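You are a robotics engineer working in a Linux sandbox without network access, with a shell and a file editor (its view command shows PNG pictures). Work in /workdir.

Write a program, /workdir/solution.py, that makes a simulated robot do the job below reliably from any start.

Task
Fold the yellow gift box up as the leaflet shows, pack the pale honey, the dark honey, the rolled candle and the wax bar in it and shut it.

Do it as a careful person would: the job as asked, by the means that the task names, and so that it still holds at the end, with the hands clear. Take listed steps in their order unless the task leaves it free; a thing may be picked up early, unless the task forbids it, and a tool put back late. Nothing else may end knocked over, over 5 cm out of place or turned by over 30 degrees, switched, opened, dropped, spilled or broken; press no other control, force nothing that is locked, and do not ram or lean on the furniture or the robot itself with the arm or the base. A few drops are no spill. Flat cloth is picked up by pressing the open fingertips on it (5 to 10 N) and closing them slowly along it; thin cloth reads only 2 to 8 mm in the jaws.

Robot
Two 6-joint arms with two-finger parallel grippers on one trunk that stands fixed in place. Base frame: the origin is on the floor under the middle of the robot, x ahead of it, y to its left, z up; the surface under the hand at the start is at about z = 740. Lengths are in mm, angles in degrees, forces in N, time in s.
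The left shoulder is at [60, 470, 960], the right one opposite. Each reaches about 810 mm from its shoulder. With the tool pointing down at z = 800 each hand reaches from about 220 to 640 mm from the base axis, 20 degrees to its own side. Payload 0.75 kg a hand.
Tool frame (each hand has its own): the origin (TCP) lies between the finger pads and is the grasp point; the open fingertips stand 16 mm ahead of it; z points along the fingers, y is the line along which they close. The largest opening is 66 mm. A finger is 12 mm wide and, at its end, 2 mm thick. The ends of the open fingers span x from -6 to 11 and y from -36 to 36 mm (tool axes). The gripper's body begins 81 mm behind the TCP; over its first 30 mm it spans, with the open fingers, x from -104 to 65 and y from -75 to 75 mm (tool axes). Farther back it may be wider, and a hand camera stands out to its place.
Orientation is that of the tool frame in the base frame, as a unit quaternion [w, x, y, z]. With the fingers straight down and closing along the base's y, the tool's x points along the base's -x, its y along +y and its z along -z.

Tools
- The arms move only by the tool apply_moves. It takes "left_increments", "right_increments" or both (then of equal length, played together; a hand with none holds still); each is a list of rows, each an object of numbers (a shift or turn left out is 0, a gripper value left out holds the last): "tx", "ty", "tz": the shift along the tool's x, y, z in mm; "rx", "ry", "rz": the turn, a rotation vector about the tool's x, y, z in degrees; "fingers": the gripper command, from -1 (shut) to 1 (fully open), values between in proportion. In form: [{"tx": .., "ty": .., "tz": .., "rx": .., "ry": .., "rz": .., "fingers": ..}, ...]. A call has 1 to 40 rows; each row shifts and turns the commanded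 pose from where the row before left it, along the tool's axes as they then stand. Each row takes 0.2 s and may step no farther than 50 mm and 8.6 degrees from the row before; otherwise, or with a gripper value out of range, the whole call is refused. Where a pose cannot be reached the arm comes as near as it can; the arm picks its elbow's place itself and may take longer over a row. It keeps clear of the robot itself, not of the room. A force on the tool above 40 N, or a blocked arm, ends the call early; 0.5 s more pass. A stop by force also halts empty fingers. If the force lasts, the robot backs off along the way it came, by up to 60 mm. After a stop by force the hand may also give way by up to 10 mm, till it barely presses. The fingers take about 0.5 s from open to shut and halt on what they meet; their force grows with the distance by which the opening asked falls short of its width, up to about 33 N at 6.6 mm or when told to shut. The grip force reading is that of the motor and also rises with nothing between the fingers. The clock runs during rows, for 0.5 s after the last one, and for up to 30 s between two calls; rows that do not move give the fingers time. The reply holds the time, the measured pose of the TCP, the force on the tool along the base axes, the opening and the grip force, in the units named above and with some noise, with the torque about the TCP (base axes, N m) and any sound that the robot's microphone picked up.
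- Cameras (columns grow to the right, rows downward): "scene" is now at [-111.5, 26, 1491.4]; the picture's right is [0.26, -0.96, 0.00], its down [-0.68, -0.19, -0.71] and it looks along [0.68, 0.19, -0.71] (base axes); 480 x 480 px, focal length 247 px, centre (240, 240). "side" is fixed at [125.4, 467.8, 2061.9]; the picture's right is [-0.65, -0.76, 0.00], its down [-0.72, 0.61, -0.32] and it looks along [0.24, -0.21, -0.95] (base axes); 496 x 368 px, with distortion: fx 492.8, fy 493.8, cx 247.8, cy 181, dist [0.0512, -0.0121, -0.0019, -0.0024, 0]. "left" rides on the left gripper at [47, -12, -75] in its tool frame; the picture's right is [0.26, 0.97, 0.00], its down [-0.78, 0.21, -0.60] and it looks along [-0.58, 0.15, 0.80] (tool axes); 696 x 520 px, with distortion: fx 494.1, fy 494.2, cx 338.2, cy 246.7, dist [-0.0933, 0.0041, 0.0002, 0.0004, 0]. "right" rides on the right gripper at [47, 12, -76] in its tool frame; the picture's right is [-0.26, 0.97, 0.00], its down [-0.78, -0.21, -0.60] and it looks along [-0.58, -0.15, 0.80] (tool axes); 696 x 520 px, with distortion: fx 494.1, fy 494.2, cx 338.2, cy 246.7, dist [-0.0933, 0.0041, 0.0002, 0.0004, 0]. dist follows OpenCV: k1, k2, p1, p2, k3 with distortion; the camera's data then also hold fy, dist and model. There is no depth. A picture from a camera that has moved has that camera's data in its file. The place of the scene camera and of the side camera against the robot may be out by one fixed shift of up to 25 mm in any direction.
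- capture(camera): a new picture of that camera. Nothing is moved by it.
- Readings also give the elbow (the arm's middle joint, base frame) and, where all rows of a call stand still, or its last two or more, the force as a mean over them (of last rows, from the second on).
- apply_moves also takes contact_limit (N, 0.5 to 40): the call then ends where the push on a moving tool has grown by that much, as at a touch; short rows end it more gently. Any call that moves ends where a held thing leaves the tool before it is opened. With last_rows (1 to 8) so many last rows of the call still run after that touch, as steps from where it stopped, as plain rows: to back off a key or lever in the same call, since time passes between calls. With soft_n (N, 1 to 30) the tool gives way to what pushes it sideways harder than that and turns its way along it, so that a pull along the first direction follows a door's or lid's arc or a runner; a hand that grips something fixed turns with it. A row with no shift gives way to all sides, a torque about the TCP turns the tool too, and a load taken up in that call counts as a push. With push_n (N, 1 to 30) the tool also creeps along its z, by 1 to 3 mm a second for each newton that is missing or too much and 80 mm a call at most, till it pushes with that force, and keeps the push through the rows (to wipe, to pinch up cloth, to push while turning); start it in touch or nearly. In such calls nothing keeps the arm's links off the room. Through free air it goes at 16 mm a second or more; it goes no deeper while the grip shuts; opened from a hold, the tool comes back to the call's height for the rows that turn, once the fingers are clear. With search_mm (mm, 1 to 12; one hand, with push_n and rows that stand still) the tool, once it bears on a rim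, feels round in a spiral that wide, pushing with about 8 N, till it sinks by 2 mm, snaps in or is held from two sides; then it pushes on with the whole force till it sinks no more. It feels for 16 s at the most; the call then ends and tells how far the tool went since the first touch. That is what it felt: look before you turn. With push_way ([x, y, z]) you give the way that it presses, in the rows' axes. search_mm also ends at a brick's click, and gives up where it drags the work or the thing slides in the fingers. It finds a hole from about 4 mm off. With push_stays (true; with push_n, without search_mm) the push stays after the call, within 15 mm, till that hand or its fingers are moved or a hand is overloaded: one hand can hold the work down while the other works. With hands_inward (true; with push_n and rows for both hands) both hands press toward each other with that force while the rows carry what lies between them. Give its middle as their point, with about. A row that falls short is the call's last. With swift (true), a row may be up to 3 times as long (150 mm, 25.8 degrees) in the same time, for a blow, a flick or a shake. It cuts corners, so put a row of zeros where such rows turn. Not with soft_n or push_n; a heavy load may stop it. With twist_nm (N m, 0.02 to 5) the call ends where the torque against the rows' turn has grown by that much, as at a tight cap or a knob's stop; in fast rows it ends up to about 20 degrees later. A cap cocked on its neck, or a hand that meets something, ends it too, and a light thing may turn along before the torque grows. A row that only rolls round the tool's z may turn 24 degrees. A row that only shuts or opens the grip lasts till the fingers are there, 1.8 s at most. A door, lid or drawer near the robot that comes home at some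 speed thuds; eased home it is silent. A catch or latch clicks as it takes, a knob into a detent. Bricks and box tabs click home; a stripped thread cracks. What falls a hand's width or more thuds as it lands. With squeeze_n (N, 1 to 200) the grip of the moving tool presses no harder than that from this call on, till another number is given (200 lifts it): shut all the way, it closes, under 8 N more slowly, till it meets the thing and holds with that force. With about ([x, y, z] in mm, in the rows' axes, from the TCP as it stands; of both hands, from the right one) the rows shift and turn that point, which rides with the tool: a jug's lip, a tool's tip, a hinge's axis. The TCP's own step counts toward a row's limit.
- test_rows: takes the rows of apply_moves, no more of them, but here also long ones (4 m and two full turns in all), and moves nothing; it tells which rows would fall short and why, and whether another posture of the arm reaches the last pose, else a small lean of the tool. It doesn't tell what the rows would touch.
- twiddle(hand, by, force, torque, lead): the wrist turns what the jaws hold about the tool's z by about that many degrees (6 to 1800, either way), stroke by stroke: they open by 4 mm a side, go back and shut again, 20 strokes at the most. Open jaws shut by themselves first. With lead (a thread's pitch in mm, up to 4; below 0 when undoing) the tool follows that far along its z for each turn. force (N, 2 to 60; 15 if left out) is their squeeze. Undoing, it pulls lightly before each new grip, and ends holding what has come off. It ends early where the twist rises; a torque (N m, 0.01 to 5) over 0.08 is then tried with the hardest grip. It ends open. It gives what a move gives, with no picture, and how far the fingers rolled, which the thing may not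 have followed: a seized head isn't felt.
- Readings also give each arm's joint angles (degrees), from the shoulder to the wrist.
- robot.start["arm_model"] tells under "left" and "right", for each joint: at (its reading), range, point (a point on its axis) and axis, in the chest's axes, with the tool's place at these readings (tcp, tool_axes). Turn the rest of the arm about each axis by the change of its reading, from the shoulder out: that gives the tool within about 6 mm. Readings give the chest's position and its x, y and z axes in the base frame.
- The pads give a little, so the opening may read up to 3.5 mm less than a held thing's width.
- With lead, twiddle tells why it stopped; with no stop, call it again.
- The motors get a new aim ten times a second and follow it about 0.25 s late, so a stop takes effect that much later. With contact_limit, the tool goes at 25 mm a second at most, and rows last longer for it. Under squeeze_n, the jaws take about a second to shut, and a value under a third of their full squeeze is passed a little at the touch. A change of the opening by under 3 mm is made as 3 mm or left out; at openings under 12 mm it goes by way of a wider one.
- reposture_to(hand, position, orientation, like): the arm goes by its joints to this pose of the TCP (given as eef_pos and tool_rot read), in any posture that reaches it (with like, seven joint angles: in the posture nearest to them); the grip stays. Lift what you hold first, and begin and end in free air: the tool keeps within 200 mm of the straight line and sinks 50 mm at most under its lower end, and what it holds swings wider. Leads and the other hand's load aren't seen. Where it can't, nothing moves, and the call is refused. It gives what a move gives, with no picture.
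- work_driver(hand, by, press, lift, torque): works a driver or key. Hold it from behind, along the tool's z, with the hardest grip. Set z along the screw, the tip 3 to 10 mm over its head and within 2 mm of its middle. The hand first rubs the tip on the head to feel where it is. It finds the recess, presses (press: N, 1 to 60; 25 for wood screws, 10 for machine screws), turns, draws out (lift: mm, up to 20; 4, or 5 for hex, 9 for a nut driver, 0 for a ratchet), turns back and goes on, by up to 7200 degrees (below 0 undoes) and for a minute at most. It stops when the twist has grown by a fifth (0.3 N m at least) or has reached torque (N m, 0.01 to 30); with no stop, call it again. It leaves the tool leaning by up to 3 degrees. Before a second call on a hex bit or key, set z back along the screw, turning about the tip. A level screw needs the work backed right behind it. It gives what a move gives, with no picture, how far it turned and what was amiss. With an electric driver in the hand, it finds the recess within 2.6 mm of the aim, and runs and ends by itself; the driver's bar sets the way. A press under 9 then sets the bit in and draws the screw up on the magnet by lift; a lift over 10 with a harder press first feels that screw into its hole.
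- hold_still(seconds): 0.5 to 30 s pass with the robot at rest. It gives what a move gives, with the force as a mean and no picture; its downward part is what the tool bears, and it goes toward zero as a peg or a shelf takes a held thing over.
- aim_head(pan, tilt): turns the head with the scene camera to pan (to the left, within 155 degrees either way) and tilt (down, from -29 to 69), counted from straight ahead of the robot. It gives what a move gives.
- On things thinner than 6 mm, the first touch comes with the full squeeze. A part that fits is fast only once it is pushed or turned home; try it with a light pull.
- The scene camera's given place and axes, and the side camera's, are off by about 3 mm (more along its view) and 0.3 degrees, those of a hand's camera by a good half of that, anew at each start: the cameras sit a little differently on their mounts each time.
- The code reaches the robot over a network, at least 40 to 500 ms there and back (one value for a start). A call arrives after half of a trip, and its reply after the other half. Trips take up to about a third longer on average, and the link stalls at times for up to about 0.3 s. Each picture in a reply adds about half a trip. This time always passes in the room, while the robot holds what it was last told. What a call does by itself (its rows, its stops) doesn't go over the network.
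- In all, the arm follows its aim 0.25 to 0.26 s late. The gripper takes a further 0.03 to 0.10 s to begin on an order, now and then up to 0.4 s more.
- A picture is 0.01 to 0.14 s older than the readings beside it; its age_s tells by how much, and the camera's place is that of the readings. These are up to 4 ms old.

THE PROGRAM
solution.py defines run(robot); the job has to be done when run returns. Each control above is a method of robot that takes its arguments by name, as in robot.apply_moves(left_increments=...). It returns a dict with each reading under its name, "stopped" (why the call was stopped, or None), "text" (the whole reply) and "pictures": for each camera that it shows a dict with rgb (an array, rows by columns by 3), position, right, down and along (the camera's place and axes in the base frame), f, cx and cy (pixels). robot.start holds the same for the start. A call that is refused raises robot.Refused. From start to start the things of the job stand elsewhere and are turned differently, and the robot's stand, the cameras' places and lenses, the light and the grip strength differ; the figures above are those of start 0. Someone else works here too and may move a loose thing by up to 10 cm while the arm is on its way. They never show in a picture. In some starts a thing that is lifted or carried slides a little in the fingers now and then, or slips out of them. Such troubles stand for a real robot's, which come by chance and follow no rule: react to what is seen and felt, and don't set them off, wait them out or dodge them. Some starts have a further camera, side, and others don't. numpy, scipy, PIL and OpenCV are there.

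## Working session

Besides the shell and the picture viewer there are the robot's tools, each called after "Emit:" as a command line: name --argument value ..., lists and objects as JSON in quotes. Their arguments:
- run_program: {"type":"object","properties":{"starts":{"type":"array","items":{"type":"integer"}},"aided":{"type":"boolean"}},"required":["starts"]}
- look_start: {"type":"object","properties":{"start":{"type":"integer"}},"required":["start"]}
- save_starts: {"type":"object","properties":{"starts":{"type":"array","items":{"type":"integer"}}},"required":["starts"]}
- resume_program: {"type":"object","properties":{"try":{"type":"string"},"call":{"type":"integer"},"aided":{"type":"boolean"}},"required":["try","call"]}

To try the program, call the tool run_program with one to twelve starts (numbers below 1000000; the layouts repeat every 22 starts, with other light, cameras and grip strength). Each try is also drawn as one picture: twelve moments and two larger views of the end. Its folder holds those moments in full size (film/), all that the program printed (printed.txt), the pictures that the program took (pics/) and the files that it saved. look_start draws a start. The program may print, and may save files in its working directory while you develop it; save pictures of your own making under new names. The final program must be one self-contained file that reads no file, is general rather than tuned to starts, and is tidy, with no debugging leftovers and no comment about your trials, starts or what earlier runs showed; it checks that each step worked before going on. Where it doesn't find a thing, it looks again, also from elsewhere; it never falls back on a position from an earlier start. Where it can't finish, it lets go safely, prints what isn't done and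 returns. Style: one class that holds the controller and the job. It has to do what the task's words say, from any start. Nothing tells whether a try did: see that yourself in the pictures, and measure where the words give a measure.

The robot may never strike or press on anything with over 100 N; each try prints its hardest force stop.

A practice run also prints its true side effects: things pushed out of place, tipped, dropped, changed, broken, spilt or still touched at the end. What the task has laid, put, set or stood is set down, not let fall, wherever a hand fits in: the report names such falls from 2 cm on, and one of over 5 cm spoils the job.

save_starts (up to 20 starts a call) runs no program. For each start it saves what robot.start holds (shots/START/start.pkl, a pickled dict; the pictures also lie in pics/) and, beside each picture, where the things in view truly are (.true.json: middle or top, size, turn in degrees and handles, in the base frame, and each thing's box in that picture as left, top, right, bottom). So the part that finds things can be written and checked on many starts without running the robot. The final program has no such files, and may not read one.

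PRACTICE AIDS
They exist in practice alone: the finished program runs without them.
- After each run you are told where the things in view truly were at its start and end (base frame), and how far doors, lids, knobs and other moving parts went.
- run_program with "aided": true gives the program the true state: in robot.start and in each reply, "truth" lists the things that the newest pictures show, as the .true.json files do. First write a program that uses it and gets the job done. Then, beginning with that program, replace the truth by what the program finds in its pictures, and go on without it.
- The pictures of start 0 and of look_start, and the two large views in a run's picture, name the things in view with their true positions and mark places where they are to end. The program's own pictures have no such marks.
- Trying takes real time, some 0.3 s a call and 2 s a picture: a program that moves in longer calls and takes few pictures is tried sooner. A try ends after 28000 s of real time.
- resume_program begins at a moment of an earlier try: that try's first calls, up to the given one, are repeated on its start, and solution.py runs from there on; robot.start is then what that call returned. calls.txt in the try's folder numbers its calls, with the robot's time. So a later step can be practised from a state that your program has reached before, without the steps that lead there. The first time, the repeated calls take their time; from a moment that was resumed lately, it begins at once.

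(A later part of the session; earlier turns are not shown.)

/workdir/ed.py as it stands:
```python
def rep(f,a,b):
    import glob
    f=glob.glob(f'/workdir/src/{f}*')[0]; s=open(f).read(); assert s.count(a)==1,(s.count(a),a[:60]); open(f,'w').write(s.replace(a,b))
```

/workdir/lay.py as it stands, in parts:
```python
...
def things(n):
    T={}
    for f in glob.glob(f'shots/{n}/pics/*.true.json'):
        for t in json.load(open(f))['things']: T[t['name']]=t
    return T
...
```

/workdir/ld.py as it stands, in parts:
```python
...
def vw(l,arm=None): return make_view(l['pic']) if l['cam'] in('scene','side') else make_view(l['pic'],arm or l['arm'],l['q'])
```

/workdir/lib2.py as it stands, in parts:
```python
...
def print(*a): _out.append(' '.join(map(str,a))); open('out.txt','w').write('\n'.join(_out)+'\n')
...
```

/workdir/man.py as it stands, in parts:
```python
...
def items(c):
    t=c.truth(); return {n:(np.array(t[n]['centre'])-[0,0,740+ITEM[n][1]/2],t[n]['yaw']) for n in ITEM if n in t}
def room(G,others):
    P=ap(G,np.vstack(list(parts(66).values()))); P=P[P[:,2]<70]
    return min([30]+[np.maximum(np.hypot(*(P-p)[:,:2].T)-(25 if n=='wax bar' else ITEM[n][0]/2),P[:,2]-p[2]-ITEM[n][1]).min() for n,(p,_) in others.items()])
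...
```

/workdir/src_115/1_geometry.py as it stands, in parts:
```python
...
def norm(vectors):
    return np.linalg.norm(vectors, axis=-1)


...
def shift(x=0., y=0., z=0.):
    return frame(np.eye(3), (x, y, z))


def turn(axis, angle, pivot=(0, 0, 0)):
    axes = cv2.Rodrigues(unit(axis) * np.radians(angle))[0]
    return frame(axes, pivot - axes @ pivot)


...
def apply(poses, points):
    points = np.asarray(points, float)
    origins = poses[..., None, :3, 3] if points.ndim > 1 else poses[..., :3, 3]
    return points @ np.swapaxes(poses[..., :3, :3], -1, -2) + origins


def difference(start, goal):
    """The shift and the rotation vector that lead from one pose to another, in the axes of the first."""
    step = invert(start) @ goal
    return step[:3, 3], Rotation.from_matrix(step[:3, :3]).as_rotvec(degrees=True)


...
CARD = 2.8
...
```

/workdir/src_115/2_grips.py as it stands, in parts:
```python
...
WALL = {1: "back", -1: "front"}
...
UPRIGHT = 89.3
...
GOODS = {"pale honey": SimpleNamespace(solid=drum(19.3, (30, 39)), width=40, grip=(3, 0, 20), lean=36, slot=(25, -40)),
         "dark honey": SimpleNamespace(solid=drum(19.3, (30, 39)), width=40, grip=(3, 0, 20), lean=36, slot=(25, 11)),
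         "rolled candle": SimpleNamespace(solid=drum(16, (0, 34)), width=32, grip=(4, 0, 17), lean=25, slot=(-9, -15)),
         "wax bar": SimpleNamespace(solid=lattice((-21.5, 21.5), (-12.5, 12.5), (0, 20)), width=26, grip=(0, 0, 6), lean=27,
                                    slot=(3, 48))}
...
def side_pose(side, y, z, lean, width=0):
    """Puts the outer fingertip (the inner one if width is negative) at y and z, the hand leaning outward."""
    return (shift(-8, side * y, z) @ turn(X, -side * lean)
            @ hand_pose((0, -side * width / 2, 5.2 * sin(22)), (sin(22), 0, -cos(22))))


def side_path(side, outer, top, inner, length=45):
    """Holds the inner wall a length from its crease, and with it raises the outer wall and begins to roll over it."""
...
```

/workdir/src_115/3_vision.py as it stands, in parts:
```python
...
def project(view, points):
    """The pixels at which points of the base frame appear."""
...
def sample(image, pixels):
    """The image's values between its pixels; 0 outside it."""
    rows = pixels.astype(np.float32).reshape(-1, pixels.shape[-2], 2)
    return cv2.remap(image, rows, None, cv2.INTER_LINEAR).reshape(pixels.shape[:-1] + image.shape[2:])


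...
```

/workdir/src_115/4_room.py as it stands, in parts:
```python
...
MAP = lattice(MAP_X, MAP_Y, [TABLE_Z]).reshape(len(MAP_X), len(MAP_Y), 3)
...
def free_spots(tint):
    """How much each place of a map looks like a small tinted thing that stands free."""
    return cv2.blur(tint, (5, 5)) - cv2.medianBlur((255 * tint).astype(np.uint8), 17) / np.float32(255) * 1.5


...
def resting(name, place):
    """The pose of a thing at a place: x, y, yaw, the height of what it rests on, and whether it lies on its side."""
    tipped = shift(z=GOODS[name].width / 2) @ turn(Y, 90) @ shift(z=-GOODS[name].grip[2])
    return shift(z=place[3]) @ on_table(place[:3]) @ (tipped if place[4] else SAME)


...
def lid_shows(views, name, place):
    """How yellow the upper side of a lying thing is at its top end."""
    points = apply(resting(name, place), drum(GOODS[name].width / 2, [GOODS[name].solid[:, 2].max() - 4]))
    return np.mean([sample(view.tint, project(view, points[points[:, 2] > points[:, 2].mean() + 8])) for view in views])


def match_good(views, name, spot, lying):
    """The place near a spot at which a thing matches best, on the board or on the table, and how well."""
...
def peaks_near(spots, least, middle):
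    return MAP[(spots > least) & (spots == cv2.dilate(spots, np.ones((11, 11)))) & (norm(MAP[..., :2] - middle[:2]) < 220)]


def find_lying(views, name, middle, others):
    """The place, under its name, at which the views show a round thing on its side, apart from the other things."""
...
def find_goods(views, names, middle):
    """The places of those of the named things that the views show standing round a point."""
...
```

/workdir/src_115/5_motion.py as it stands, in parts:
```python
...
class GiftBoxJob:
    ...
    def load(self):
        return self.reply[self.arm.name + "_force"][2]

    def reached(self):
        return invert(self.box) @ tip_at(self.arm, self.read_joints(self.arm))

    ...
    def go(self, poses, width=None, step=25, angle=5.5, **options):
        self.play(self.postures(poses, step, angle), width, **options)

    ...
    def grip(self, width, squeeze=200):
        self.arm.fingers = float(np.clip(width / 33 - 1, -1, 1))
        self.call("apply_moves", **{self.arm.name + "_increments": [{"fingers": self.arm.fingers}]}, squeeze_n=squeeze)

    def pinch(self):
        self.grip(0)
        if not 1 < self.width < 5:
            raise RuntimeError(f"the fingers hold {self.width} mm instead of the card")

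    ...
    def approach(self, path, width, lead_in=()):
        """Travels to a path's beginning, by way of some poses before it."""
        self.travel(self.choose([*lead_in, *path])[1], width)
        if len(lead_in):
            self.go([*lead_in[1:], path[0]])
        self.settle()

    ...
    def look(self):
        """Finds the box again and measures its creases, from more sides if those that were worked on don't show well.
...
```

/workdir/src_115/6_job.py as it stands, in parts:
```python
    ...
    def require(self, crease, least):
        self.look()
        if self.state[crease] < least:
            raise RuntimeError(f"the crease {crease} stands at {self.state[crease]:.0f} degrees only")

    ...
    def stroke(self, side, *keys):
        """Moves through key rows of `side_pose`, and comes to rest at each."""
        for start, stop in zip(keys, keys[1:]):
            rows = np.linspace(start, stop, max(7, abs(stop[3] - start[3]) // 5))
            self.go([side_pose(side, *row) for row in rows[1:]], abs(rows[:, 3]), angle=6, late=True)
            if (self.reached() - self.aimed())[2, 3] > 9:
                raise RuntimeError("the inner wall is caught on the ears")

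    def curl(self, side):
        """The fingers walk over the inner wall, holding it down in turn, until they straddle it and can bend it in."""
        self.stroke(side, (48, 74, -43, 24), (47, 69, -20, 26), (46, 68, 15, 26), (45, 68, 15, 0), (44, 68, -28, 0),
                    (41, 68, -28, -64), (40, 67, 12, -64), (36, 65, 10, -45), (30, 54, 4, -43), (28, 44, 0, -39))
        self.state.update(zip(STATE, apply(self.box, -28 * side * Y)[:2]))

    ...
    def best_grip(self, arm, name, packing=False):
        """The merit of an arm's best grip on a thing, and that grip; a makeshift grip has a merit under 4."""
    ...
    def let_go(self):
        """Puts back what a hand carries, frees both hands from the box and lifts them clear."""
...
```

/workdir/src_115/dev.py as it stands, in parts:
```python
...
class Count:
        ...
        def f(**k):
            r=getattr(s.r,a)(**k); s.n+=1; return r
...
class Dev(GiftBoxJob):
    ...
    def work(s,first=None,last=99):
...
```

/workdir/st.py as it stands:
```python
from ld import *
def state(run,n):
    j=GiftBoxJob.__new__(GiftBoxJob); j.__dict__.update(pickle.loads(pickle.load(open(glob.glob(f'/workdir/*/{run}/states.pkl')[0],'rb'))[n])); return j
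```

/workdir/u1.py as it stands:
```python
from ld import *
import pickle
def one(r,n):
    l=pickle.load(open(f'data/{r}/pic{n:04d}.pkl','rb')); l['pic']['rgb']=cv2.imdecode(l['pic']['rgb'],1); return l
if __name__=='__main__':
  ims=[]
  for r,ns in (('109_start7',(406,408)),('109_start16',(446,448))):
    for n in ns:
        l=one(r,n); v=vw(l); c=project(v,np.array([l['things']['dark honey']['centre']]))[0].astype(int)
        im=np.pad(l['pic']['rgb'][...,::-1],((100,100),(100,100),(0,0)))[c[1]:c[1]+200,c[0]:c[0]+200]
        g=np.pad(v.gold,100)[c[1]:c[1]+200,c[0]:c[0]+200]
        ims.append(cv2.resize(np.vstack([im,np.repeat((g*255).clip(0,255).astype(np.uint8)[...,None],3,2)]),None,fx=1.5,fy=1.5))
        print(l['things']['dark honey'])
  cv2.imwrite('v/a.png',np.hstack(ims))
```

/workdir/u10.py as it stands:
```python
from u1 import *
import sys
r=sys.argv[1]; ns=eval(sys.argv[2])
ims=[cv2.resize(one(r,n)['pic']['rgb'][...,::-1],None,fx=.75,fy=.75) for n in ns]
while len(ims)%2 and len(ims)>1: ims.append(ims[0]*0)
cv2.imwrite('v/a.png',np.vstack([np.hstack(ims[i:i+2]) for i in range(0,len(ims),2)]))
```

```bash
cd /workdir && python3 u10.py 115_start52 "[403,405,407,409]"; python3 -c "
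from u1 import *
l=one('115_start52',409); print(l['things']['dark honey'], l['room'].goods)"
```

```text
{'name': 'dark honey', 'centre': [378.0, -117.0, 768.0], 'size': [40.0, 40.0, 39.0], 'yaw': 41.0, 'tilt': 90, 'foot_top_z': [746.0, 790.0]} {'dark honey': array([361.7, -67.1,  25. ,   8. ,   0. ]), 'rolled candle': array([ 393.8, -158.8,    9.5,    8. ,    0. ]), 'wax bar': array([324.5, -99.5,  50.5,   8. ,   0. ])}
```

View /workdir/v/a.png

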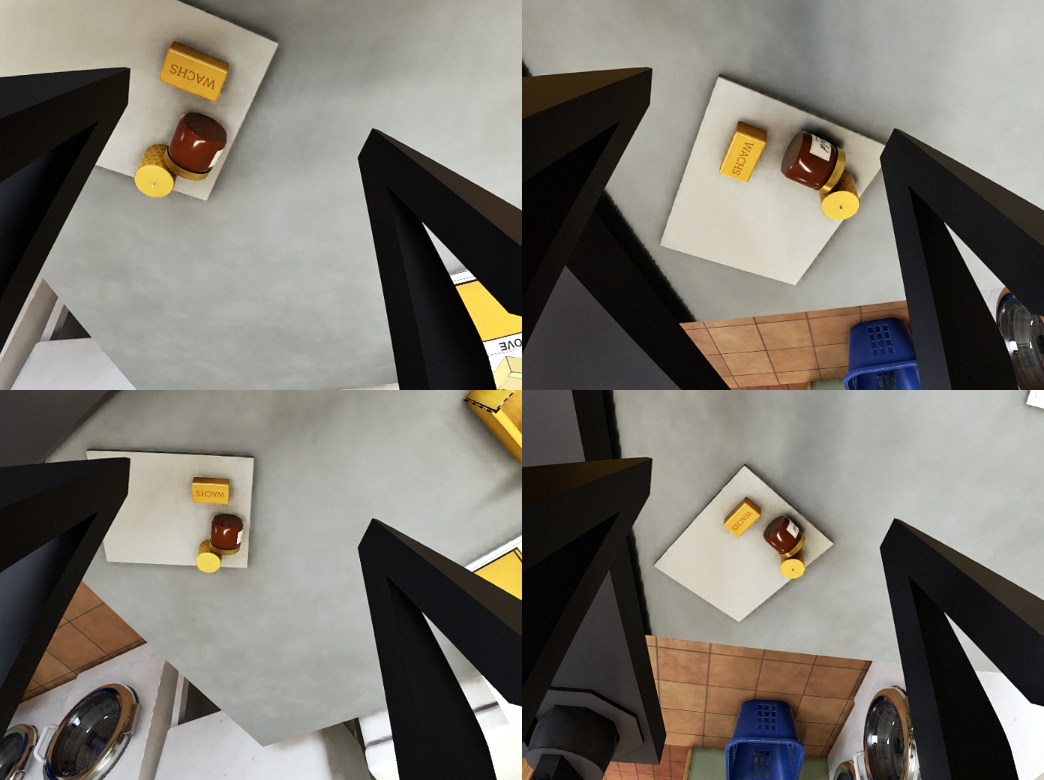

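```bash
cd /workdir && cat > u16.py <<'E'
from u1 import *
for ns in (403,405),(407,409),(411,413):
    L=[one('115_start52',n) for n in ns]; views=[vw(l) for l in L]; mid=np.array([361.7,-67.1])
    colours = [sample(view.colour * view.open, project(view, MAP + 25 * Z)).clip(0, 1) for view in views]
    peaks = peaks_near(np.mean([free_spots(colour) for colour in colours], 0), .2, mid)
    print(peaks[:,:2].tolist(), {k:v.round().tolist() for k,v in find_goods(views,list(L[0]['room'].goods),mid).items()})
    for p in [*peaks,np.array([378,-117.])]:
        pl,s=match_good(views,'dark honey',p,True); print('  ',p[:2],pl,round(s,2),lid_shows(views,'dark honey',pl))
E
python3 u16.py; grep -l "held thing left the tool" data/1*/out.txt | while read f; do grep -H "FAIL pack.*held thing" $f; done | cut -c1-90; ls -d data/1*_start* | wc -l; grep -l "step24" data/1*/out.txt | wc -l
```

```text
[[320.0, -105.0], [395.0, -170.0]] {'rolled candle': [394.0, -159.0, 10.0, 8.0, 0.0], 'wax bar': [324.0, -100.0, 50.0, 8.0, 0.0]}
   [ 320. -105.] [ 328.1 -107.3  139.     0.     1. ] 0.46 0.50687766
   [ 395. -170.] [ 391.7 -149.7  283.     8.     1. ] 0.5 0.47091845
   [ 378. -117.] [ 379.5 -118.8  -42.5    8.     1. ] 0.67 0.4702104
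[[320.0, -105.0], [400.0, -170.0]] {'rolled candle': [394.0, -160.0, 31.0, 8.0, 0.0], 'wax bar': [325.0, -100.0, 51.0, 8.0, 0.0]}
   [ 320. -105.] [317.2 -94.9 320.    0.    1. ] 0.49 0.56693673
   [ 400. -170.] [ 392.4 -149.9  281.5    8.     1. ] 0.6 0.45064613
   [ 378. -117.] [ 379.9 -118.4  320.5    8.     1. ] 0.61 0.4727406
[[320.0, -105.0], [395.0, -165.0]] {'rolled candle': [394.0, -158.0, -3.0, 8.0, 0.0], 'wax bar': [325.0, -99.0, 50.0, 8.0, 0.0]}
   [ 320. -105.] [321.4 -96.3  53.    0.    1. ] 0.59 0.45860207
   [ 395. -165.] [ 391.9 -149.2  278.5    8.     1. ] 0.6 0.4688132
   [ 378. -117.] [ 379.2 -117.9  316.     8.     1. ] 0.67 0.4656699
data/109_start16/out.txt:FAIL pack ('dark honey',) stopped in row 4 (left hand): the held 
data/115_start52/out.txt:FAIL pack ('dark honey',) stopped in row 13 (left hand): the held
73
41
```

```bash
cd /workdir && python3 - <<'E'
from ed import rep
rep(4,'''def outline_match(views, name, place, bands):
''','''def body(name, place, whole):
    """Points round a thing, or round its yellow part alone."""
    solid = GOODS[name].solid
    return apply(resting(name, place), np.vstack([solid, solid * (1, 1, 0)]) if whole else solid)


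def outline_match(views, name, place, bands):
''')
rep(4,'''    solid = GOODS[name].solid
    solid = apply(resting(name, place), np.vstack([solid, solid * (1, 1, 0)]) if place[4] else solid)
''','''    solid = body(name, place, place[4])
''')
rep(4,'''    solid = apply(resting(name, place), GOODS[name].solid)
    clear = [view for view in views if sample(view.open, project(view, solid)).mean() > .8]
''','''    clear = [view for view in views if sample(view.open, project(view, body(name, place, lying))).mean() > .8 - .3 * lying]
''')
rep(4,'''    """The place, under its name, at which the views show a round thing on its side, apart from the other things."""
''','''    """The place, under its name, at which the views show a round thing on its side; the other things are blotted out."""
    for view in views:
        for other, place in others.items():
            hull = cv2.convexHull(project(view, body(other, place, True)).astype(np.int32))
            cv2.polylines(cv2.fillConvexPoly(view.open, hull, 0), [hull], True, 0, 7)
''')
rep(4,'''for peak in peaks if all(norm(peak[:2] - at[:2]) > 30 for at in others)]''','''for peak in peaks]''')
rep(5,'find_lying(views, wanted[0], near, found.values())','find_lying(views, wanted[0], near, found)')
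E
cat > u16.py <<'E'
from u1 import *
from st import state
import re
cases=[('115_start52',(403,405)),('115_start52',(407,409)),('115_start52',(411,413))]
for r in ['109_start7','109_start16','113_start7','113_start18','113_start22']:
    fs=sorted(glob.glob(f'data/{r}/pic*.pkl')); ls=[pickle.load(open(f,'rb')) for f in fs]
    ls=[l for l in ls if 'look_at_goods' in l['stack']]
    cases+=[(r,(a['n'],b['n'])) for a,b in zip(ls[::2],ls[1::2]) if any(60<b['things'].get(k,{}).get('tilt',0)<120 for k in b['room'].goods)][:4]
for r,ns in cases:
    L=[one(r,n) for n in ns]; views=[vw(l) for l in L]; G=L[0]['room'].goods
    name=next(k for k in G if 60<L[1]['things'].get(k,{}).get('tilt',0)<120); mid=G[name]
    found=find_goods(views,list(G),mid); f=find_lying(views,name,mid,found)
    print(r,ns,name,name in found,L[1]['things'][name]['centre'],f.get(name), f and round(match_good(views,name,f[name],True)[1],2))
    if ns[0]==403:
        j=state(r,384); j.room.goods.update(found); j.room.goods.update(f); print([j.best_grip(a,name)[0] for a in (j.left,j.right)])
E
python3 u16.py
```

```text
115_start52 (403, 405) dark honey False [378.0, -117.0, 768.0] [ 379.9 -119.4  315.     8.     1. ] 0.62
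[np.float64(2.7795922997065268), np.float64(14.79205450351699)]
115_start52 (407, 409) dark honey False [378.0, -117.0, 768.0] None {}
115_start52 (411, 413) dark honey False [378.0, -117.0, 768.0] [ 379.7 -118.9  316.     8.     1. ] 0.62
109_start7 (406, 408) dark honey False [491.0, -31.0, 760.0] [499.7 -31.6  43.5   0.    1. ] 0.69
109_start7 (410, 412) dark honey False [491.0, -31.0, 760.0] [499.5 -31.5  46.    0.    1. ] 0.71
109_start7 (414, 416) dark honey False [491.0, -31.0, 760.0] [499.5 -31.   46.    0.    1. ] 0.77
109_start7 (422, 424) dark honey False [491.0, -31.0, 760.0] [499.9 -31.1  48.5   0.    1. ] 0.64
109_start16 (446, 448) dark honey False [277.0, 4.0, 760.0] [277.8   3.  179.5   0.    1. ] 0.75
109_start16 (450, 452) dark honey False [277.0, 4.0, 760.0] [277.8   3.2 179.    0.    1. ] 0.85
109_start16 (454, 456) dark honey False [277.0, 4.0, 760.0] [278.    2.7 178.    0.    1. ] 0.79
109_start16 (462, 464) dark honey False [277.0, 4.0, 760.0] [277.8   2.9 179.5   0.    1. ] 0.73
113_start7 (68, 70) pale honey False [388.0, -4.0, 760.0] [395.8  -6.  179.    0.    1. ] 0.78
113_start7 (77, 79) pale honey False [388.0, -4.0, 760.0] [396.8  -5.8 180.5   0.    1. ] 0.75
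113_start7 (135, 137) dark honey False [392.0, -4.0, 760.0] [399.6  -6.2 184.5   0.    1. ] 0.77
113_start7 (144, 146) dark honey False [392.0, -4.0, 760.0] [400.5  -5.5 186.5   0.    1. ] 0.8
113_start18 (68, 70) pale honey False [437.0, -8.0, 760.0] [422.1 -16.1 187.5   0.    1. ] 0.83
113_start18 (77, 79) pale honey False [437.0, -8.0, 760.0] None {}
113_start18 (81, 83) pale honey True [437.0, -8.0, 760.0] None {}
113_start18 (87, 89) pale honey False [437.0, -8.0, 760.0] None {}
113_start22 (67, 69) pale honey False [310.0, -13.0, 760.0] [305.9 -12.1  59.    0.    1. ] 0.74
113_start22 (76, 78) pale honey False [310.0, -13.0, 760.0] [305.9 -12.1  60.    0.    1. ] 0.76
113_start22 (204, 206) rolled candle False [335.0, 13.0, 756.0] [329.3  13.1 270.    0.    1. ] 0.98
113_start22 (213, 215) rolled candle False [335.0, 13.0, 756.0] [329.8  13.9  89.5   0.    1. ] 0.98
```

```bash
cd /workdir && python3 - <<'E'
from ed import rep
rep(4,'return total / max(shown, .9)','return total / max(shown, .9 - .3 * place[4])')
E
python3 u16.py | grep "115_\|113_start18"; grep "GOODS\|FAIL\|STILL" data/113_start18/out.txt | head -12 | cut -c1-120
```

```text
115_start52 (403, 405) dark honey False [378.0, -117.0, 768.0] [ 379.9 -119.4  315.     8.     1. ] 0.71
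115_start52 (407, 409) dark honey False [378.0, -117.0, 768.0] [ 381.2 -123.8  316.5    0.     1. ] 0.7
115_start52 (411, 413) dark honey False [378.0, -117.0, 768.0] [ 379.7 -118.9  316.     8.     1. ] 0.72
113_start18 (68, 70) pale honey False [437.0, -8.0, 760.0] [422.1 -16.1 187.5   0.    1. ] 0.83
113_start18 (77, 79) pale honey False [437.0, -8.0, 760.0] None {}
113_start18 (81, 83) pale honey True [437.0, -8.0, 760.0] None {}
113_start18 (87, 89) pale honey False [437.0, -8.0, 760.0] None {}
GOODS right pale [370.8 -78.5  13.5   8.    0. ] d[-17.2 -11.5] dark [ 434.2 -126.    26.     0.     0. ] d[-15.8  -8. ]
GOODS left pale [373.  -74.5  10.5   8.    0. ] d[-15.   -7.5]
STILL pale honey True 0.82
FAIL pack ('pale honey',) test drop
GOODS left pale [422.1 -16.1 187.5   0.    1. ] d[-14.9  -8.1]
FAIL pack ('pale honey',) the left hand can't get at the pale honey
GOODS right pale [422.5 -16.5   7.5   0.    0. ] d[-14.5  -8.5]
STILL pale honey False 0.33
GOODS right pale [ 433.2 -126.5   44.5    8.     0. ] d[  -3.8 -118.5]
STILL pale honey True 0.79
GOODS left pale [422.2 -16.5 187.    0.    1. ] d[-14.8  -8.5]
FAIL pack ('pale honey',) the left hand can't get at the pale honey
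```

```bash
cd /workdir && python3 - <<'E'
from ed import rep
rep(6,'''    def raise_wall(self, end):
        """Swings''','''    def swing_wall(self, end):
        """Swings''')
rep(6,'''        if self.state[wall] > 77:
            return
''','')
rep(6,'''        self.require(wall, 77)
''','''        self.require(wall, 74)

    def raise_wall(self, end):
        for _ in range(3):
            if self.state[WALL[end]] < 81.5:
                self.swing_wall(end)
''')
rep(6,'''    def curl(self, side):
        """The fingers walk over the inner wall, holding it down in turn, until they straddle it and can bend it in."""
''','''    def curl(self, side, angles):
        """Raises a side wall by its inner half; the fingers walk over that, holding it down in turn, until they straddle it."""
        path = side_path(side, *angles)
        rest = [side_pose(side, 60, 60, lean) for lean in range(-60, 25, 10)] + [side_pose(side, 90, 20, 0)]
        self.approach(path + rest, 32, [path[0] @ shift(z=-25)])
        self.pinch()
        short = difference(self.reached(), path[0])[0][2]
        self.go(side_path(side, *angles, 46.5 + short)[1:], angle=4)
        self.go([side_pose(side, *key) for key in ((53, 90, -59, 3), (52, 87, -57, 6), (51, 83, -53, 14), (49, 79, -48, 20),
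                                                   (48, 74, -43, 24))], (0, 0, 0, 14, 20, 24))
''')
rep(6,'''    def seat_tabs(self, side):
''','''    def straddle(self, side):
        """Takes a curled side wall, which has sprung open, between the fingers and turns it upright."""
        path = [turn(side * X, angle - 90, (0, 93.3 * side, CARD / 2)) @ side_pose(side, 54, 50, 5, -42)
                for angle in np.linspace(self.state["outer", side], 90, 9)]
        self.approach([*path, side_pose(side, 90, 20, -25)], 66, [path[0] @ shift(z=-40)])
        self.grip(42)
        self.go(path, angle=3)

    def seat_tabs(self, side):
''')
rep(6,'''        path = side_path(side, *angles)
        rest = [side_pose(side, 60, 60, lean) for lean in range(-60, 25, 10)] + [side_pose(side, 90, 20, 0)]
        self.approach(path + rest, 32, [path[0] @ shift(z=-25)])
        self.pinch()
        self.changes = dict.fromkeys(creases, UPRIGHT)
        short = difference(self.reached(), path[0])[0][2]
        self.go(side_path(side, *angles, 46.5 + short)[1:], angle=4)
        self.go([side_pose(side, *key) for key in ((53, 90, -59, 3), (52, 87, -57, 6), (51, 83, -53, 14), (49, 79, -48, 20),
                                                   (48, 74, -43, 24))], (0, 0, 0, 14, 20, 24))
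        self.curl(side)
''','''        self.changes = dict(zip(creases, (50, 45, 65)))
        if angles[1] + angles[2] < 75:
            self.curl(side, angles)
        else:
            self.straddle(side)
''')
E
python3 -c "
import pickle; print(list(pickle.load(open('data/115_start20/states.pkl','rb'))))"; ./lg 115 20 360 375 xxx | cut -c1-130; echo; n=$(grep -o "^#[0-9]* step14" data/115_start64/out.txt | tr -dc '0-9 ' | cut -d' ' -f1); ./lg 115 64 $((n+15)) $((n+27)) | cut -c1-130; grep -h -A14 "step13 " data/11[245]*/out.txt | grep -o "LOOK.* bw=[0-9/]*" | grep -o "bw=.*" | tr '\n' ' '
```

```text
[0, 38, 49, 77, 103, 114, 133, 151, 181, 215, 245, 254, 267, 279, 293, 310, 334, 364, 373, 382]
360 seat_tabs [-8 82 20] e [4.8 2.5 5.6] F [-6 7 14] w 23.0 box[-8 -15 5]-1/2 liw=102 lwt=79
361 stroke [-8 90 26] e [-0.8 -0.4 -0.7] F [-5 -1 3] w 40.3 box[-15 8 1]-3/0 liw=88 low=88 lwt=60
362 stroke [-8 76 52] e [-1.2 -0.5 -1.1] F [2 1 -6] w 61.7 box[-13 0 4]-2/2 liw=72 lwt=48 low=81
363 stroke [-8 71 78] e [-0. 0.6 -0.5] F [-5 2 2] w 61.7 box[-13 1 23]-3/13 liw=81 lwt=42
364 stroke [-8 96 126] e [-0.9 0. -0.3] F [0 -1 -6] w 62.3 box[-13 40 47]-3/29 liw=75 low=72 lbe=86
FAIL lock_side (1,) the tabs of the side wall didn't click
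365 grip [-8 96 126] e [-0.2 0.4 0.8] F [2 1 -6] w 66.1 box[-12 28 46]-2/29 liw=67 low=60 lbe=81 bw=80
366 let_go [-19 84 162] e [-0.5 0.3 -1.9] F [1 0 -6] w 66.1 box[-11 44 1]1/0 lbe=80 bw=78 low=50
367 travel [-19 84 315] e [-1.3 2. -0.1] F [2 1 -5] w 66.1 box[-11 44 1]1/0 
368 reposture [-19 84 315] e [-63.9 -17.5 -12.5] F [-6 -1 -4] w 66.1 box[-11 44 1]1/0 
369 travel [-82 66 300] e [0.9 -0.3 -0.4] F [-6 0 -4] w 66.1 box[-11 44 1]1/0 
370 travel [-169 -870 300] e [2.2 1.3 -3. ] F [-3 0 -4] w 66.1 box[-11 44 1]1/0 
371 travel [-142 68 301] e [0.4 -0.1 -0.7] F [7 1 2] w 66.1 box[-11 44 1]1/0 
LOOK 1 [440.7 499.2 6.2] d [8. 4.2 0.3] low=49/50 lwt=48/41 liw=61/66
PLACE sides [440.7 499.2 6.2] -> [440.7 499.2 6.2] [28.8 28.8]
373 STOP row 19 (left hand): the force on the tool passed its limit at 40 N (the readings are from [-9 66 104] e [0. 0. 0.] F [-1 
FAIL lock_side (1,) row 19 (left hand): the force on the tool passed its limit at 40 N (the reading
374 grip [-9 66 104] e [0. -0. 0.] F [-1 -3 7] w 66.1 box[-8 -3 1]-0/0 
375 let_go [-21 41 124] e [-1.9 2.9 -1.8] F [6 -2 -6] w 66.1 box[-9 -4 1]-0/0 fw=87

270 stroke [-8 52 54] e [0.4 -0.8 0.5] F [1 3 5] w 42.4 box[-11 -26 1]1/0 lwt=96
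271 stroke [-8 48 46] e [2. 0.3 2. ] F [2 2 8] w 39.6 box[-9 -30 1]0/0 lwt=99 liw=22
272 stroke [-8 82 35] e [0.2 -0. 0.1] F [1 0 4] w 27.2 box[-11 -3 1]-0/0 liw=52
273 stroke [-8 81 20] e [-0.6 -0. 0.5] F [-2 0 3] w 28.8 box[-12 -3 1]-1/0 liw=60
274 stroke [-8 85 20] e [1.2 -1. 1. ] F [-6 -2 6] w 22.8 box[-12 -2 1]-1/0 liw=71 lwt=92
275 stroke [-8 88 21] e [1.5 -0.5 0. ] F [-5 -2 6] w 16.0 box[-12 -3 2]-1/0 liw=96 lwt=76
276 stroke [-8 89 24] e [0. 0. 0.] F [3 0 0] w 8.4 box[-12 -6 12]-1/5 liw=106
277 stroke [-8 90 22] e [-0.5 0.2 -0.9] F [-6 -1 8] w 8.4 box[-13 -5 10]-0/5 
278 heard: click, click
278 stroke [-8 90 23] e [-1.4 0. -2. ] F [5 2 0] w 8.4 box[-11 -3 2]0/0 liw=98 lwt=82
279 stroke [-8 90 22] e [-1.5 0.4 -2.3] F [-2 -1 4] w 8.4 box[-12 -2 2]0/0 
280 seat_tabs [-8 86 20] e [-2.1 2.9 -0.1] F [-3 1 8] w 9.2 box[-13 -6 1]0/0 liw=95 lwt=86
281 seat_tabs [-8 86 20] e [-1.1 2. 0.1] F [-1 6 11] w 11.6 box[-12 -8 2]-0/0 liw=93 lwt=88
282 stroke [-8 90 26] e [-0.5 0.2 -0.8] F [-1 -2 -4] w 40.4 box[-11 -7 1]-2/0 
bw=83/85 bw=85/87 bw=87/88 bw=85/87 bw=83/85 bw=87/88 bw=86/88 bw=84/85 bw=87/88 bw=86/86 bw=86/88 bw=86/88 bw=86/88 bw=87/88 bw=84/86 bw=86/88 bw=86/88 bw=86/88 bw=85/88 bw=78/79 bw=85/86 bw=84/87 bw=87/89 bw=81/82 bw=85/86 bw=86/89 bw=85/86 bw=85/88 bw=87/88 
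```

```bash
cd /workdir && python3 - <<'E'
from ed import rep
rep(6,'''        path = [turn(side * X, angle - 90, (0, 93.3 * side, CARD / 2)) @ side_pose(side, 54, 50, 5, -42)
                for angle in np.linspace(self.state["outer", side], 90, 9)]
''','''        path = straddling_path(side, self.state["outer", side])
''')
rep(2,'''def goods_grip(''','''def straddling_path(side, outer):
    """Holds a curled side wall between the fingers and turns it upright from this angle."""
    return [turn(side * X, angle - 90, (0, 93.3 * side, CARD / 2)) @ side_pose(side, 54, 50, 5, -42)
            for angle in np.linspace(outer, 90, 9)]


def goods_grip(''')
rep(6,'''for lean in 11, 16, 21, 25:''','''for lean in 11, 16, 21, 25, 29, 33:''')
rep(6,'''        way_out = [(70, 90, 0, -40)] if self.clicked else [(45, 50, 0, -62), (45, 62, -28, -62), (70, 110, -28, -62)]
        self.stroke(side, (90 - .3 * lean, 18, -lean, 0), (70, 24, 0, -40), *way_out)
''','''        self.stroke(side, (90 - .3 * lean, 18, -lean, 0), (70, 24, 0, -40), (70, 90, 0, -40) if self.clicked else (54, 50, 5, -42))
        if not self.clicked:
            self.go(straddling_path(side, 52)[::-1])
            raise RuntimeError("the tabs of the side wall didn't click")
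''')
rep(6,'''        self.seat_tabs(side)
        if not self.clicked:
            raise RuntimeError("the tabs of the side wall didn't click")
''','''        self.seat_tabs(side)
''')
E
cat > res.txt <<'E'
ATTEMPTS=2
def job(robot):
    j=Dev(robot,'115_start20',364); j.let_go(); j.look(); j.work(14,17)
E
./mk < res.txt
```

```text
(no output)
```

Emit:
resume_program --try "115_start20" --call 364 --aided true

```text
start 20: the program ran to its end; ended at 881 s after 30 calls; force stops 1, the hardest at 44 N; side effects: none; picture: runs/116_start20/film.png
truly, at the start (base frame, mm): yellow gift box middle [405.0, 355.0, 741.0], turned -104.0 degrees; pale honey middle [451.0, -22.0, 767.0], turned 71.0 degrees; yellow gift box inside top [409.0, 354.0, 743.0], turned -104.0 degrees; dark honey middle [478.0, 53.0, 767.0], turned 71.0 degrees; rolled candle middle [546.0, -56.0, 765.0], turned 71.0 degrees; wax bar middle [572.0, 20.0, 758.0], turned 161.0 degrees; honey gift fittings board middle [512.0, -1.0, 744.0], turned 71.0 degrees; yellow gift box right inner wall middle [357.0, 167.0, 741.0], turned to 0.0 degrees (shut 90.0, open 0.0); yellow gift box front wall middle [320.0, 376.0, 741.0], turned to 0.0 degrees (shut 90.0, open 0.0); yellow gift box left outer wall middle [435.0, 476.0, 741.0], turned to -0.0 degrees (shut 90.0, open 0.0); yellow gift box left front ear middle [349.0, 488.0, 741.0], turned to -0.0 degrees (shut 90.0, open 0.0); yellow gift box back wall middle [490.0, 333.0, 741.0], turned to -0.0 degrees (shut 90.0, open 0.0); yellow gift box left wall top middle [444.0, 510.0, 741.0], turned to 0.0 degrees (shut 90.0, open 0.0); yellow gift box left back ear middle [517.0, 445.0, 741.0], turned to 0.0 degrees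 (shut 90.0, open 0.0); yellow gift box right wall top middle [366.0, 200.0, 741.0], turned to 0.0 degrees (shut 90.0, open 0.0); yellow gift box left inner wall middle [452.0, 543.0, 741.0], turned to 0.0 degrees (shut 90.0, open 0.0)
truly, at the end (base frame, mm): yellow gift box middle [417.0, 350.0, 741.0], turned -109.0 degrees; pale honey middle [451.0, -22.0, 767.0], turned 71.0 degrees; yellow gift box inside top [421.0, 349.0, 743.0], turned -109.0 degrees; dark honey middle [478.0, 53.0, 767.0], turned 71.0 degrees; rolled candle middle [546.0, -56.0, 765.0], turned 71.0 degrees; wax bar middle [572.0, 20.0, 758.0], turned 161.0 degrees; yellow gift box left inner wall middle [480.0, 534.0, 742.0], turned to -0.2 degrees (shut 90.0, open 0.0); yellow gift box left wall top middle [469.0, 502.0, 742.0], turned to -0.1 degrees (shut 90.0, open 0.0); yellow gift box left outer wall middle [458.0, 469.0, 742.0], turned to 0.2 degrees (shut 90.0, open 0.0); yellow gift box left front ear middle [417.0, 454.0, 773.0], turned to 72.6 degrees (shut 90.0, open 0.0); yellow gift box left back ear middle [521.0, 436.0, 768.0], turned to -3.4 degrees (shut 90.0, open 0.0); yellow gift box left lid wing middle [554.0, 414.0, 848.0], turned to -3.0 degrees (shut 90.0, open 0.0); yellow gift box front wall middle [362.0, 369.0, 773.0], turned to 87.1 degrees (shut 90.0, open 0.0); yellow gift box back wall middle [483.0, 328.0, 770.0], turned to 64.9 degrees (shut 90.0, open 0.0); yellow gift box lid middle [519.0, 315.0, 848.0], turned to -1.3 degrees (shut 90.0, open 0.0); honey gift leaflet middle [769.0, 530.0, 873.0], turned -72.0 degrees
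truly, parts that move: yellow gift box right inner wall turns from 90 (shut) to 0 (open) degrees: 0 at the start, -0.2 to 0 on the way, -0 at the end; yellow gift box front wall turns from 90 (shut) to 0 (open) degrees: 0 at the start, -0.6 to 147.7 on the way, 87.1 at the end; yellow gift box left outer wall turns from 90 (shut) to 0 (open) degrees: -0 at the start, -0.6 to 2.2 on the way, 0.2 at the end; yellow gift box left front ear turns from 90 (shut) to 0 (open) degrees: -0 at the start, -25.2 to 156.6 on the way, 72.6 at the end; yellow gift box back wall turns from 90 (shut) to 0 (open) degrees: -0 at the start, -0 to 146.7 on the way, 64.9 at the end; yellow gift box left wall top turns from 90 (shut) to 0 (open) degrees: 0 at the start, -3 to 8.1 on the way, -0.1 at the end; yellow gift box left back ear turns from 90 (shut) to 0 (open) degrees: 0 at the start, -24.6 to 56.5 on the way, -3.4 at the end; yellow gift box right wall top turns from 90 (shut) to 0 (open) degrees: 0 at the start, -0.2 to 0.6 on the way, 0.5 at the end
```

```bash
cd /workdir && cat > res.txt <<'E'
ATTEMPTS=3
class NoClick(Dev):
    spoiled=()
    def seat_tabs(s,side):
        if side in s.spoiled: return super().seat_tabs(side)
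        s.spoiled+=(side,)
        s.stroke(side, (56, 44, 0, -39), (68, 33, 0, -27), (66, 18, 0, -29), (74, 18, 2, -22), (79, 20, 6, -16))
        s.stroke(side, (79, 20, 6, -16), (70, 24, 0, -40), (54, 50, 5, -42)); s.go(straddling_path(side, 52)[::-1])
        raise RuntimeError('test')
def job(robot): NoClick(robot).work(0,16)
E
./mk < res.txt
```

```text
(no output)
```

Emit:
run_program --starts '[20,72,52]' --aided true

```text
start 20: the program ran to its end; ended at 866 s after 372 calls; force stops 2, the hardest at 48 N; side effects: gift right inner is still touched; picture: runs/117_start20/film.png
truly, at the start (base frame, mm): yellow gift box middle [405.0, 355.0, 741.0], turned -104.0 degrees; pale honey middle [451.0, -22.0, 767.0], turned 71.0 degrees; yellow gift box inside top [409.0, 354.0, 743.0], turned -104.0 degrees; dark honey middle [478.0, 53.0, 767.0], turned 71.0 degrees; rolled candle middle [546.0, -56.0, 765.0], turned 71.0 degrees; wax bar middle [572.0, 20.0, 758.0], turned 161.0 degrees; honey gift fittings board middle [512.0, -1.0, 744.0], turned 71.0 degrees; yellow gift box right inner wall middle [357.0, 167.0, 741.0], turned to 0.0 degrees (shut 90.0, open 0.0); yellow gift box front wall middle [320.0, 376.0, 741.0], turned to 0.0 degrees (shut 90.0, open 0.0); yellow gift box left outer wall middle [435.0, 476.0, 741.0], turned to -0.0 degrees (shut 90.0, open 0.0); yellow gift box left front ear middle [349.0, 488.0, 741.0], turned to -0.0 degrees (shut 90.0, open 0.0); yellow gift box back wall middle [490.0, 333.0, 741.0], turned to -0.0 degrees (shut 90.0, open 0.0); yellow gift box left wall top middle [444.0, 510.0, 741.0], turned to 0.0 degrees (shut 90.0, open 0.0); yellow gift box left back ear middle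 [517.0, 445.0, 741.0], turned to 0.0 degrees (shut 90.0, open 0.0); yellow gift box right wall top middle [366.0, 200.0, 741.0], turned to 0.0 degrees (shut 90.0, open 0.0); yellow gift box left inner wall middle [452.0, 543.0, 741.0], turned to 0.0 degrees (shut 90.0, open 0.0)
truly, at the end (base frame, mm): yellow gift box middle [474.0, 523.0, 741.0], turned -90.0 degrees; pale honey middle [451.0, -22.0, 767.0], turned 71.0 degrees; yellow gift box inside top [478.0, 523.0, 743.0], turned -90.0 degrees; dark honey middle [478.0, 53.0, 767.0], turned 71.0 degrees; rolled candle middle [546.0, -56.0, 765.0], turned 71.0 degrees; wax bar middle [572.0, 20.0, 758.0], turned 161.0 degrees; yellow gift box right inner wall middle [474.0, 425.0, 803.0], turned to 62.6 degrees (shut 90.0, open 0.0); yellow gift box right wall top middle [474.0, 393.0, 795.0], turned to 56.3 degrees (shut 90.0, open 0.0); yellow gift box right outer wall middle [474.0, 411.0, 767.0], turned to 53.3 degrees (shut 90.0, open 0.0); yellow gift box right front ear middle [441.0, 438.0, 772.0], turned to 102.1 degrees (shut 90.0, open 0.0); yellow gift box right back ear middle [506.0, 438.0, 772.0], turned to 101.9 degrees (shut 90.0, open 0.0); yellow gift box right lid wing middle [533.0, 418.0, 860.0], turned to 0.2 degrees (shut 90.0, open 0.0); yellow gift box front wall middle [416.0, 523.0, 773.0], turned to 88.2 degrees (shut 90.0, open 0.0); yellow gift box lid middle [533.0, 523.0, 859.0], turned to 0.1 degrees (shut 90.0, open 0.0); yellow gift box back wall middle [531.0, 523.0, 773.0], turned to 88.6 degrees (shut 90.0, open 0.0); yellow gift box tuck flap middle [535.0, 523.0, 942.0], turned to -0.0 degrees (shut 90.0, open 0.0)
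truly, parts that move: yellow gift box right inner wall turns from 90 (shut) to 0 (open) degrees: 0 at the start, 0 to 98.7 on the way, 62.6 at the end; yellow gift box front wall turns from 90 (shut) to 0 (open) degrees: 0 at the start, 0 to 147.4 on the way, 88.2 at the end; yellow gift box left outer wall turns from 90 (shut) to 0 (open) degrees: -0 at the start, -0 to 90.4 on the way, 89.6 at the end; yellow gift box left front ear turns from 90 (shut) to 0 (open) degrees: -0 at the start, -24.2 to 150.6 on the way, 89.5 at the end; yellow gift box back wall turns from 90 (shut) to 0 (open) degrees: -0 at the start, -0 to 147.9 on the way, 88.6 at the end; yellow gift box left wall top turns from 90 (shut) to 0 (open) degrees: 0 at the start, 0 to 98.7 on the way, 83.5 at the end; yellow gift box left back ear turns from 90 (shut) to 0 (open) degrees: 0 at the start, -26.1 to 164.7 on the way, 89.5 at the end; yellow gift box right wall top turns from 90 (shut) to 0 (open) degrees: 0 at the start, 0 to 99.7 on the way, 56.3 at the end

start 72: the program ran to its end; ended at 687 s after 322 calls; force stops 2, the hardest at 52 N; side effects: gift left inner is still touched; picture: runs/117_start72/film.png
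truly, at the start (base frame, mm): yellow gift box middle [331.0, 348.0, 741.0], turned -90.0 degrees; pale honey middle [558.0, -2.0, 767.0], turned -149.0 degrees; yellow gift box inside top [335.0, 348.0, 743.0], turned -90.0 degrees; dark honey middle [490.0, -44.0, 767.0], turned -149.0 degrees; rolled candle middle [506.0, 83.0, 765.0], turned -149.0 degrees; wax bar middle [438.0, 41.0, 758.0], turned -59.0 degrees; yellow gift box back wall middle [420.0, 348.0, 741.0], turned to -0.0 degrees (shut 90.0, open 0.0); yellow gift box left back ear middle [418.0, 463.0, 741.0], turned to 0.0 degrees (shut 90.0, open 0.0); yellow gift box left outer wall middle [332.0, 473.0, 741.0], turned to -0.0 degrees (shut 90.0, open 0.0); yellow gift box front wall middle [244.0, 348.0, 741.0], turned to 0.0 degrees (shut 90.0, open 0.0); yellow gift box right back ear middle [418.0, 233.0, 741.0], turned to 0.0 degrees (shut 90.0, open 0.0); yellow gift box lid middle [506.0, 348.0, 741.0], turned to -0.0 degrees (shut 90.0, open 0.0); yellow gift box right outer wall middle [331.0, 223.0, 741.0], turned to -0.0 degrees (shut 90.0, open 0.0); yellow gift box left wall top middle [332.0, 508.0, 741.0], turned to 0.0 degrees (shut 90.0, open 0.0); yellow gift box left front ear middle [245.0, 463.0, 741.0], turned to -0.0 degrees (shut 90.0, open 0.0); yellow gift box left lid wing middle [506.0, 453.0, 741.0], turned to 0.0 degrees (shut 90.0, open 0.0)
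truly, at the end (base frame, mm): yellow gift box middle [456.0, 373.0, 741.0], turned -98.0 degrees; pale honey middle [558.0, -2.0, 767.0], turned -149.0 degrees; yellow gift box inside top [460.0, 372.0, 743.0], turned -98.0 degrees; dark honey middle [490.0, -44.0, 767.0], turned -149.0 degrees; rolled candle middle [506.0, 83.0, 765.0], turned -149.0 degrees; wax bar middle [438.0, 41.0, 758.0], turned -59.0 degrees; yellow gift box left inner wall middle [470.0, 469.0, 803.0], turned to 54.0 degrees (shut 90.0, open 0.0); yellow gift box left wall top middle [474.0, 501.0, 795.0], turned to 63.9 degrees (shut 90.0, open 0.0); yellow gift box left outer wall middle [472.0, 484.0, 767.0], turned to 53.3 degrees (shut 90.0, open 0.0); yellow gift box left front ear middle [436.0, 466.0, 773.0], turned to 91.5 degrees (shut 90.0, open 0.0); yellow gift box left back ear middle [503.0, 453.0, 774.0], turned to 99.1 degrees (shut 90.0, open 0.0); yellow gift box left lid wing middle [539.0, 468.0, 859.0], turned to 0.4 degrees (shut 90.0, open 0.0); yellow gift box front wall middle [399.0, 381.0, 773.0], turned to 86.7 degrees (shut 90.0, open 0.0); yellow gift box back wall middle [515.0, 365.0, 773.0], turned to 84.4 degrees (shut 90.0, open 0.0); yellow gift box lid middle [524.0, 363.0, 859.0], turned to -0.3 degrees (shut 90.0, open 0.0); yellow gift box tuck flap middle [532.0, 362.0, 941.0], turned to 0.0 degrees (shut 90.0, open 0.0)
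truly, parts that move: yellow gift box back wall turns from 90 (shut) to 0 (open) degrees: -0 at the start, -0.7 to 148.3 on the way, 84.4 at the end; yellow gift box left back ear turns from 90 (shut) to 0 (open) degrees: 0 at the start, -27.8 to 164.7 on the way, 99.1 at the end; yellow gift box left outer wall turns from 90 (shut) to 0 (open) degrees: -0 at the start, -0 to 90.4 on the way, 53.3 at the end; yellow gift box front wall turns from 90 (shut) to 0 (open) degrees: 0 at the start, 0 to 147.4 on the way, 86.7 at the end; yellow gift box right back ear turns from 90 (shut) to 0 (open) degrees: 0 at the start, -12.9 to 144.6 on the way, 83.8 at the end; yellow gift box lid turns from 90 (shut) to 0 (open) degrees: -0 at the start, -0.8 to 0.7 on the way, -0.3 at the end; yellow gift box right outer wall turns from 90 (shut) to 0 (open) degrees: -0 at the start, -0 to 84.5 on the way, 39.8 at the end; yellow gift box left wall top turns from 90 (shut) to 0 (open) degrees: 0 at the start, 0 to 99 on the way, 63.9 at the end

start 52: the program ran to its end; ended at 764 s after 314 calls; force stops 2, the hardest at 54 N; side effects: gift left side is still touched; gift left inner is still touched; picture: runs/117_start52/film.png
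truly, at the start (base frame, mm): yellow gift box middle [294.0, 208.0, 741.0], turned -104.0 degrees; pale honey middle [323.0, -226.0, 767.0], turned 141.0 degrees; yellow gift box inside top [298.0, 207.0, 743.0], turned -104.0 degrees; dark honey middle [261.0, -176.0, 767.0], turned 141.0 degrees; rolled candle middle [386.0, -149.0, 765.0], turned 141.0 degrees; wax bar middle [324.0, -98.0, 758.0], turned -129.0 degrees; yellow gift box back wall middle [379.0, 187.0, 741.0], turned to -0.0 degrees (shut 90.0, open 0.0); honey gift fittings board middle [324.0, -162.0, 744.0], turned 141.0 degrees; yellow gift box lid middle [463.0, 167.0, 741.0], turned to -0.0 degrees (shut 90.0, open 0.0); yellow gift box right back ear middle [351.0, 76.0, 741.0], turned to 0.0 degrees (shut 90.0, open 0.0); yellow gift box left back ear middle [405.0, 300.0, 741.0], turned to 0.0 degrees (shut 90.0, open 0.0); yellow gift box right lid wing middle [439.0, 65.0, 741.0], turned to 0.0 degrees (shut 90.0, open 0.0); yellow gift box left lid wing middle [488.0, 269.0, 741.0], turned to 0.0 degrees (shut 90.0, open 0.0); yellow gift box right outer wall middle [264.0, 87.0, 741.0], turned to -0.0 degrees (shut 90.0, open 0.0); yellow gift box left outer wall middle [323.0, 330.0, 741.0], turned to -0.0 degrees (shut 90.0, open 0.0); yellow gift box tuck flap middle [544.0, 148.0, 741.0], turned to -0.0 degrees (shut 90.0, open 0.0)
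truly, at the end (base frame, mm): yellow gift box middle [436.0, 315.0, 741.0], turned -111.0 degrees; pale honey middle [323.0, -226.0, 767.0], turned 141.0 degrees; yellow gift box inside top [440.0, 313.0, 743.0], turned -111.0 degrees; dark honey middle [261.0, -176.0, 767.0], turned 141.0 degrees; rolled candle middle [386.0, -149.0, 765.0], turned 141.0 degrees; wax bar middle [324.0, -98.0, 758.0], turned -129.0 degrees; yellow gift box left inner wall middle [463.0, 384.0, 802.0], turned to 62.0 degrees (shut 90.0, open 0.0); yellow gift box left wall top middle [474.0, 414.0, 805.0], turned to 52.4 degrees (shut 90.0, open 0.0); yellow gift box left front ear middle [437.0, 412.0, 773.0], turned to 87.5 degrees (shut 90.0, open 0.0); yellow gift box left outer wall middle [472.0, 409.0, 772.0], turned to 76.0 degrees (shut 90.0, open 0.0); yellow gift box left back ear middle [498.0, 368.0, 771.0], turned to 136.5 degrees (shut 90.0, open 0.0); yellow gift box left lid wing middle [523.0, 394.0, 860.0], turned to 0.3 degrees (shut 90.0, open 0.0); yellow gift box front wall middle [381.0, 336.0, 773.0], turned to 85.7 degrees (shut 90.0, open 0.0); yellow gift box lid middle [485.0, 296.0, 859.0], turned to -0.0 degrees (shut 90.0, open 0.0); yellow gift box back wall middle [488.0, 295.0, 773.0], turned to 91.9 degrees (shut 90.0, open 0.0); yellow gift box tuck flap middle [483.0, 297.0, 942.0], turned to -0.0 degrees (shut 90.0, open 0.0)
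truly, parts that move: yellow gift box back wall turns from 90 (shut) to 0 (open) degrees: -0 at the start, -0.1 to 146.2 on the way, 91.9 at the end; yellow gift box lid turns from 90 (shut) to 0 (open) degrees: -0 at the start, -0.3 to 0.3 on the way, -0 at the end; yellow gift box right back ear turns from 90 (shut) to 0 (open) degrees: 0 at the start, -10.3 to 165.3 on the way, 94.6 at the end; yellow gift box left back ear turns from 90 (shut) to 0 (open) degrees: 0 at the start, -22.3 to 138.3 on the way, 136.5 at the end; yellow gift box right lid wing turns from 90 (shut) to 0 (open) degrees: 0 at the start, 0 to 0.4 on the way, 0.3 at the end; yellow gift box left lid wing turns from 90 (shut) to 0 (open) degrees: 0 at the start, 0 to 0.4 on the way, 0.3 at the end; yellow gift box right outer wall turns from 90 (shut) to 0 (open) degrees: -0 at the start, -0 to 82.5 on the way, 39.1 at the end; yellow gift box left outer wall turns from 90 (shut) to 0 (open) degrees: -0 at the start, -0 to 90.4 on the way, 76 at the end
```

```bash
cd /workdir; ./keep 117; ./sm 117
```

```text
== 117_start20: #309 step15 lock_side[-1] t=725
FAIL lock_side (1,) test
FAIL lock_side (-1,) test
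FAIL lock_side (-1,) stopped in row 3 (left hand): the force on the tool passed its limit at 48 N (the readings
FAIL lock_side (-1,) stopped in row 3 (left hand): the force on the tool passed its limit at 48 N (the readings
HALT stopped in row 3 (left hand): the force on the tool passed its limit at 48 N (the readings are from after the stop); the commanded pose is now th
== 117_start52: #257 step14 lock_side[1] t=620
FAIL lock_side (1,) test
FAIL lock_side (1,) stopped in row 4 (left hand): the force on the tool passed its limit at 54 N (the readings
FAIL lock_side (1,) stopped in row 4 (left hand): the force on the tool passed its limit at 49 N (the readings
HALT stopped in row 4 (left hand): the force on the tool passed its limit at 49 N (the readings are from after the stop); the commanded pose is now th
== 117_start72: #266 step14 lock_side[1] t=562
FAIL raise_wall (1,) the crease ('back ear', 1) stands at 14 degrees only
FAIL lock_side (1,) test
FAIL lock_side (1,) stopped in row 3 (left hand): the force on the tool passed its limit at 51 N (the readings
FAIL lock_side (1,) stopped in row 3 (left hand): the force on the tool passed its limit at 52 N (the readings
HALT stopped in row 3 (left hand): the force on the tool passed its limit at 52 N (the readings are from after the stop); the commanded pose is now th
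```

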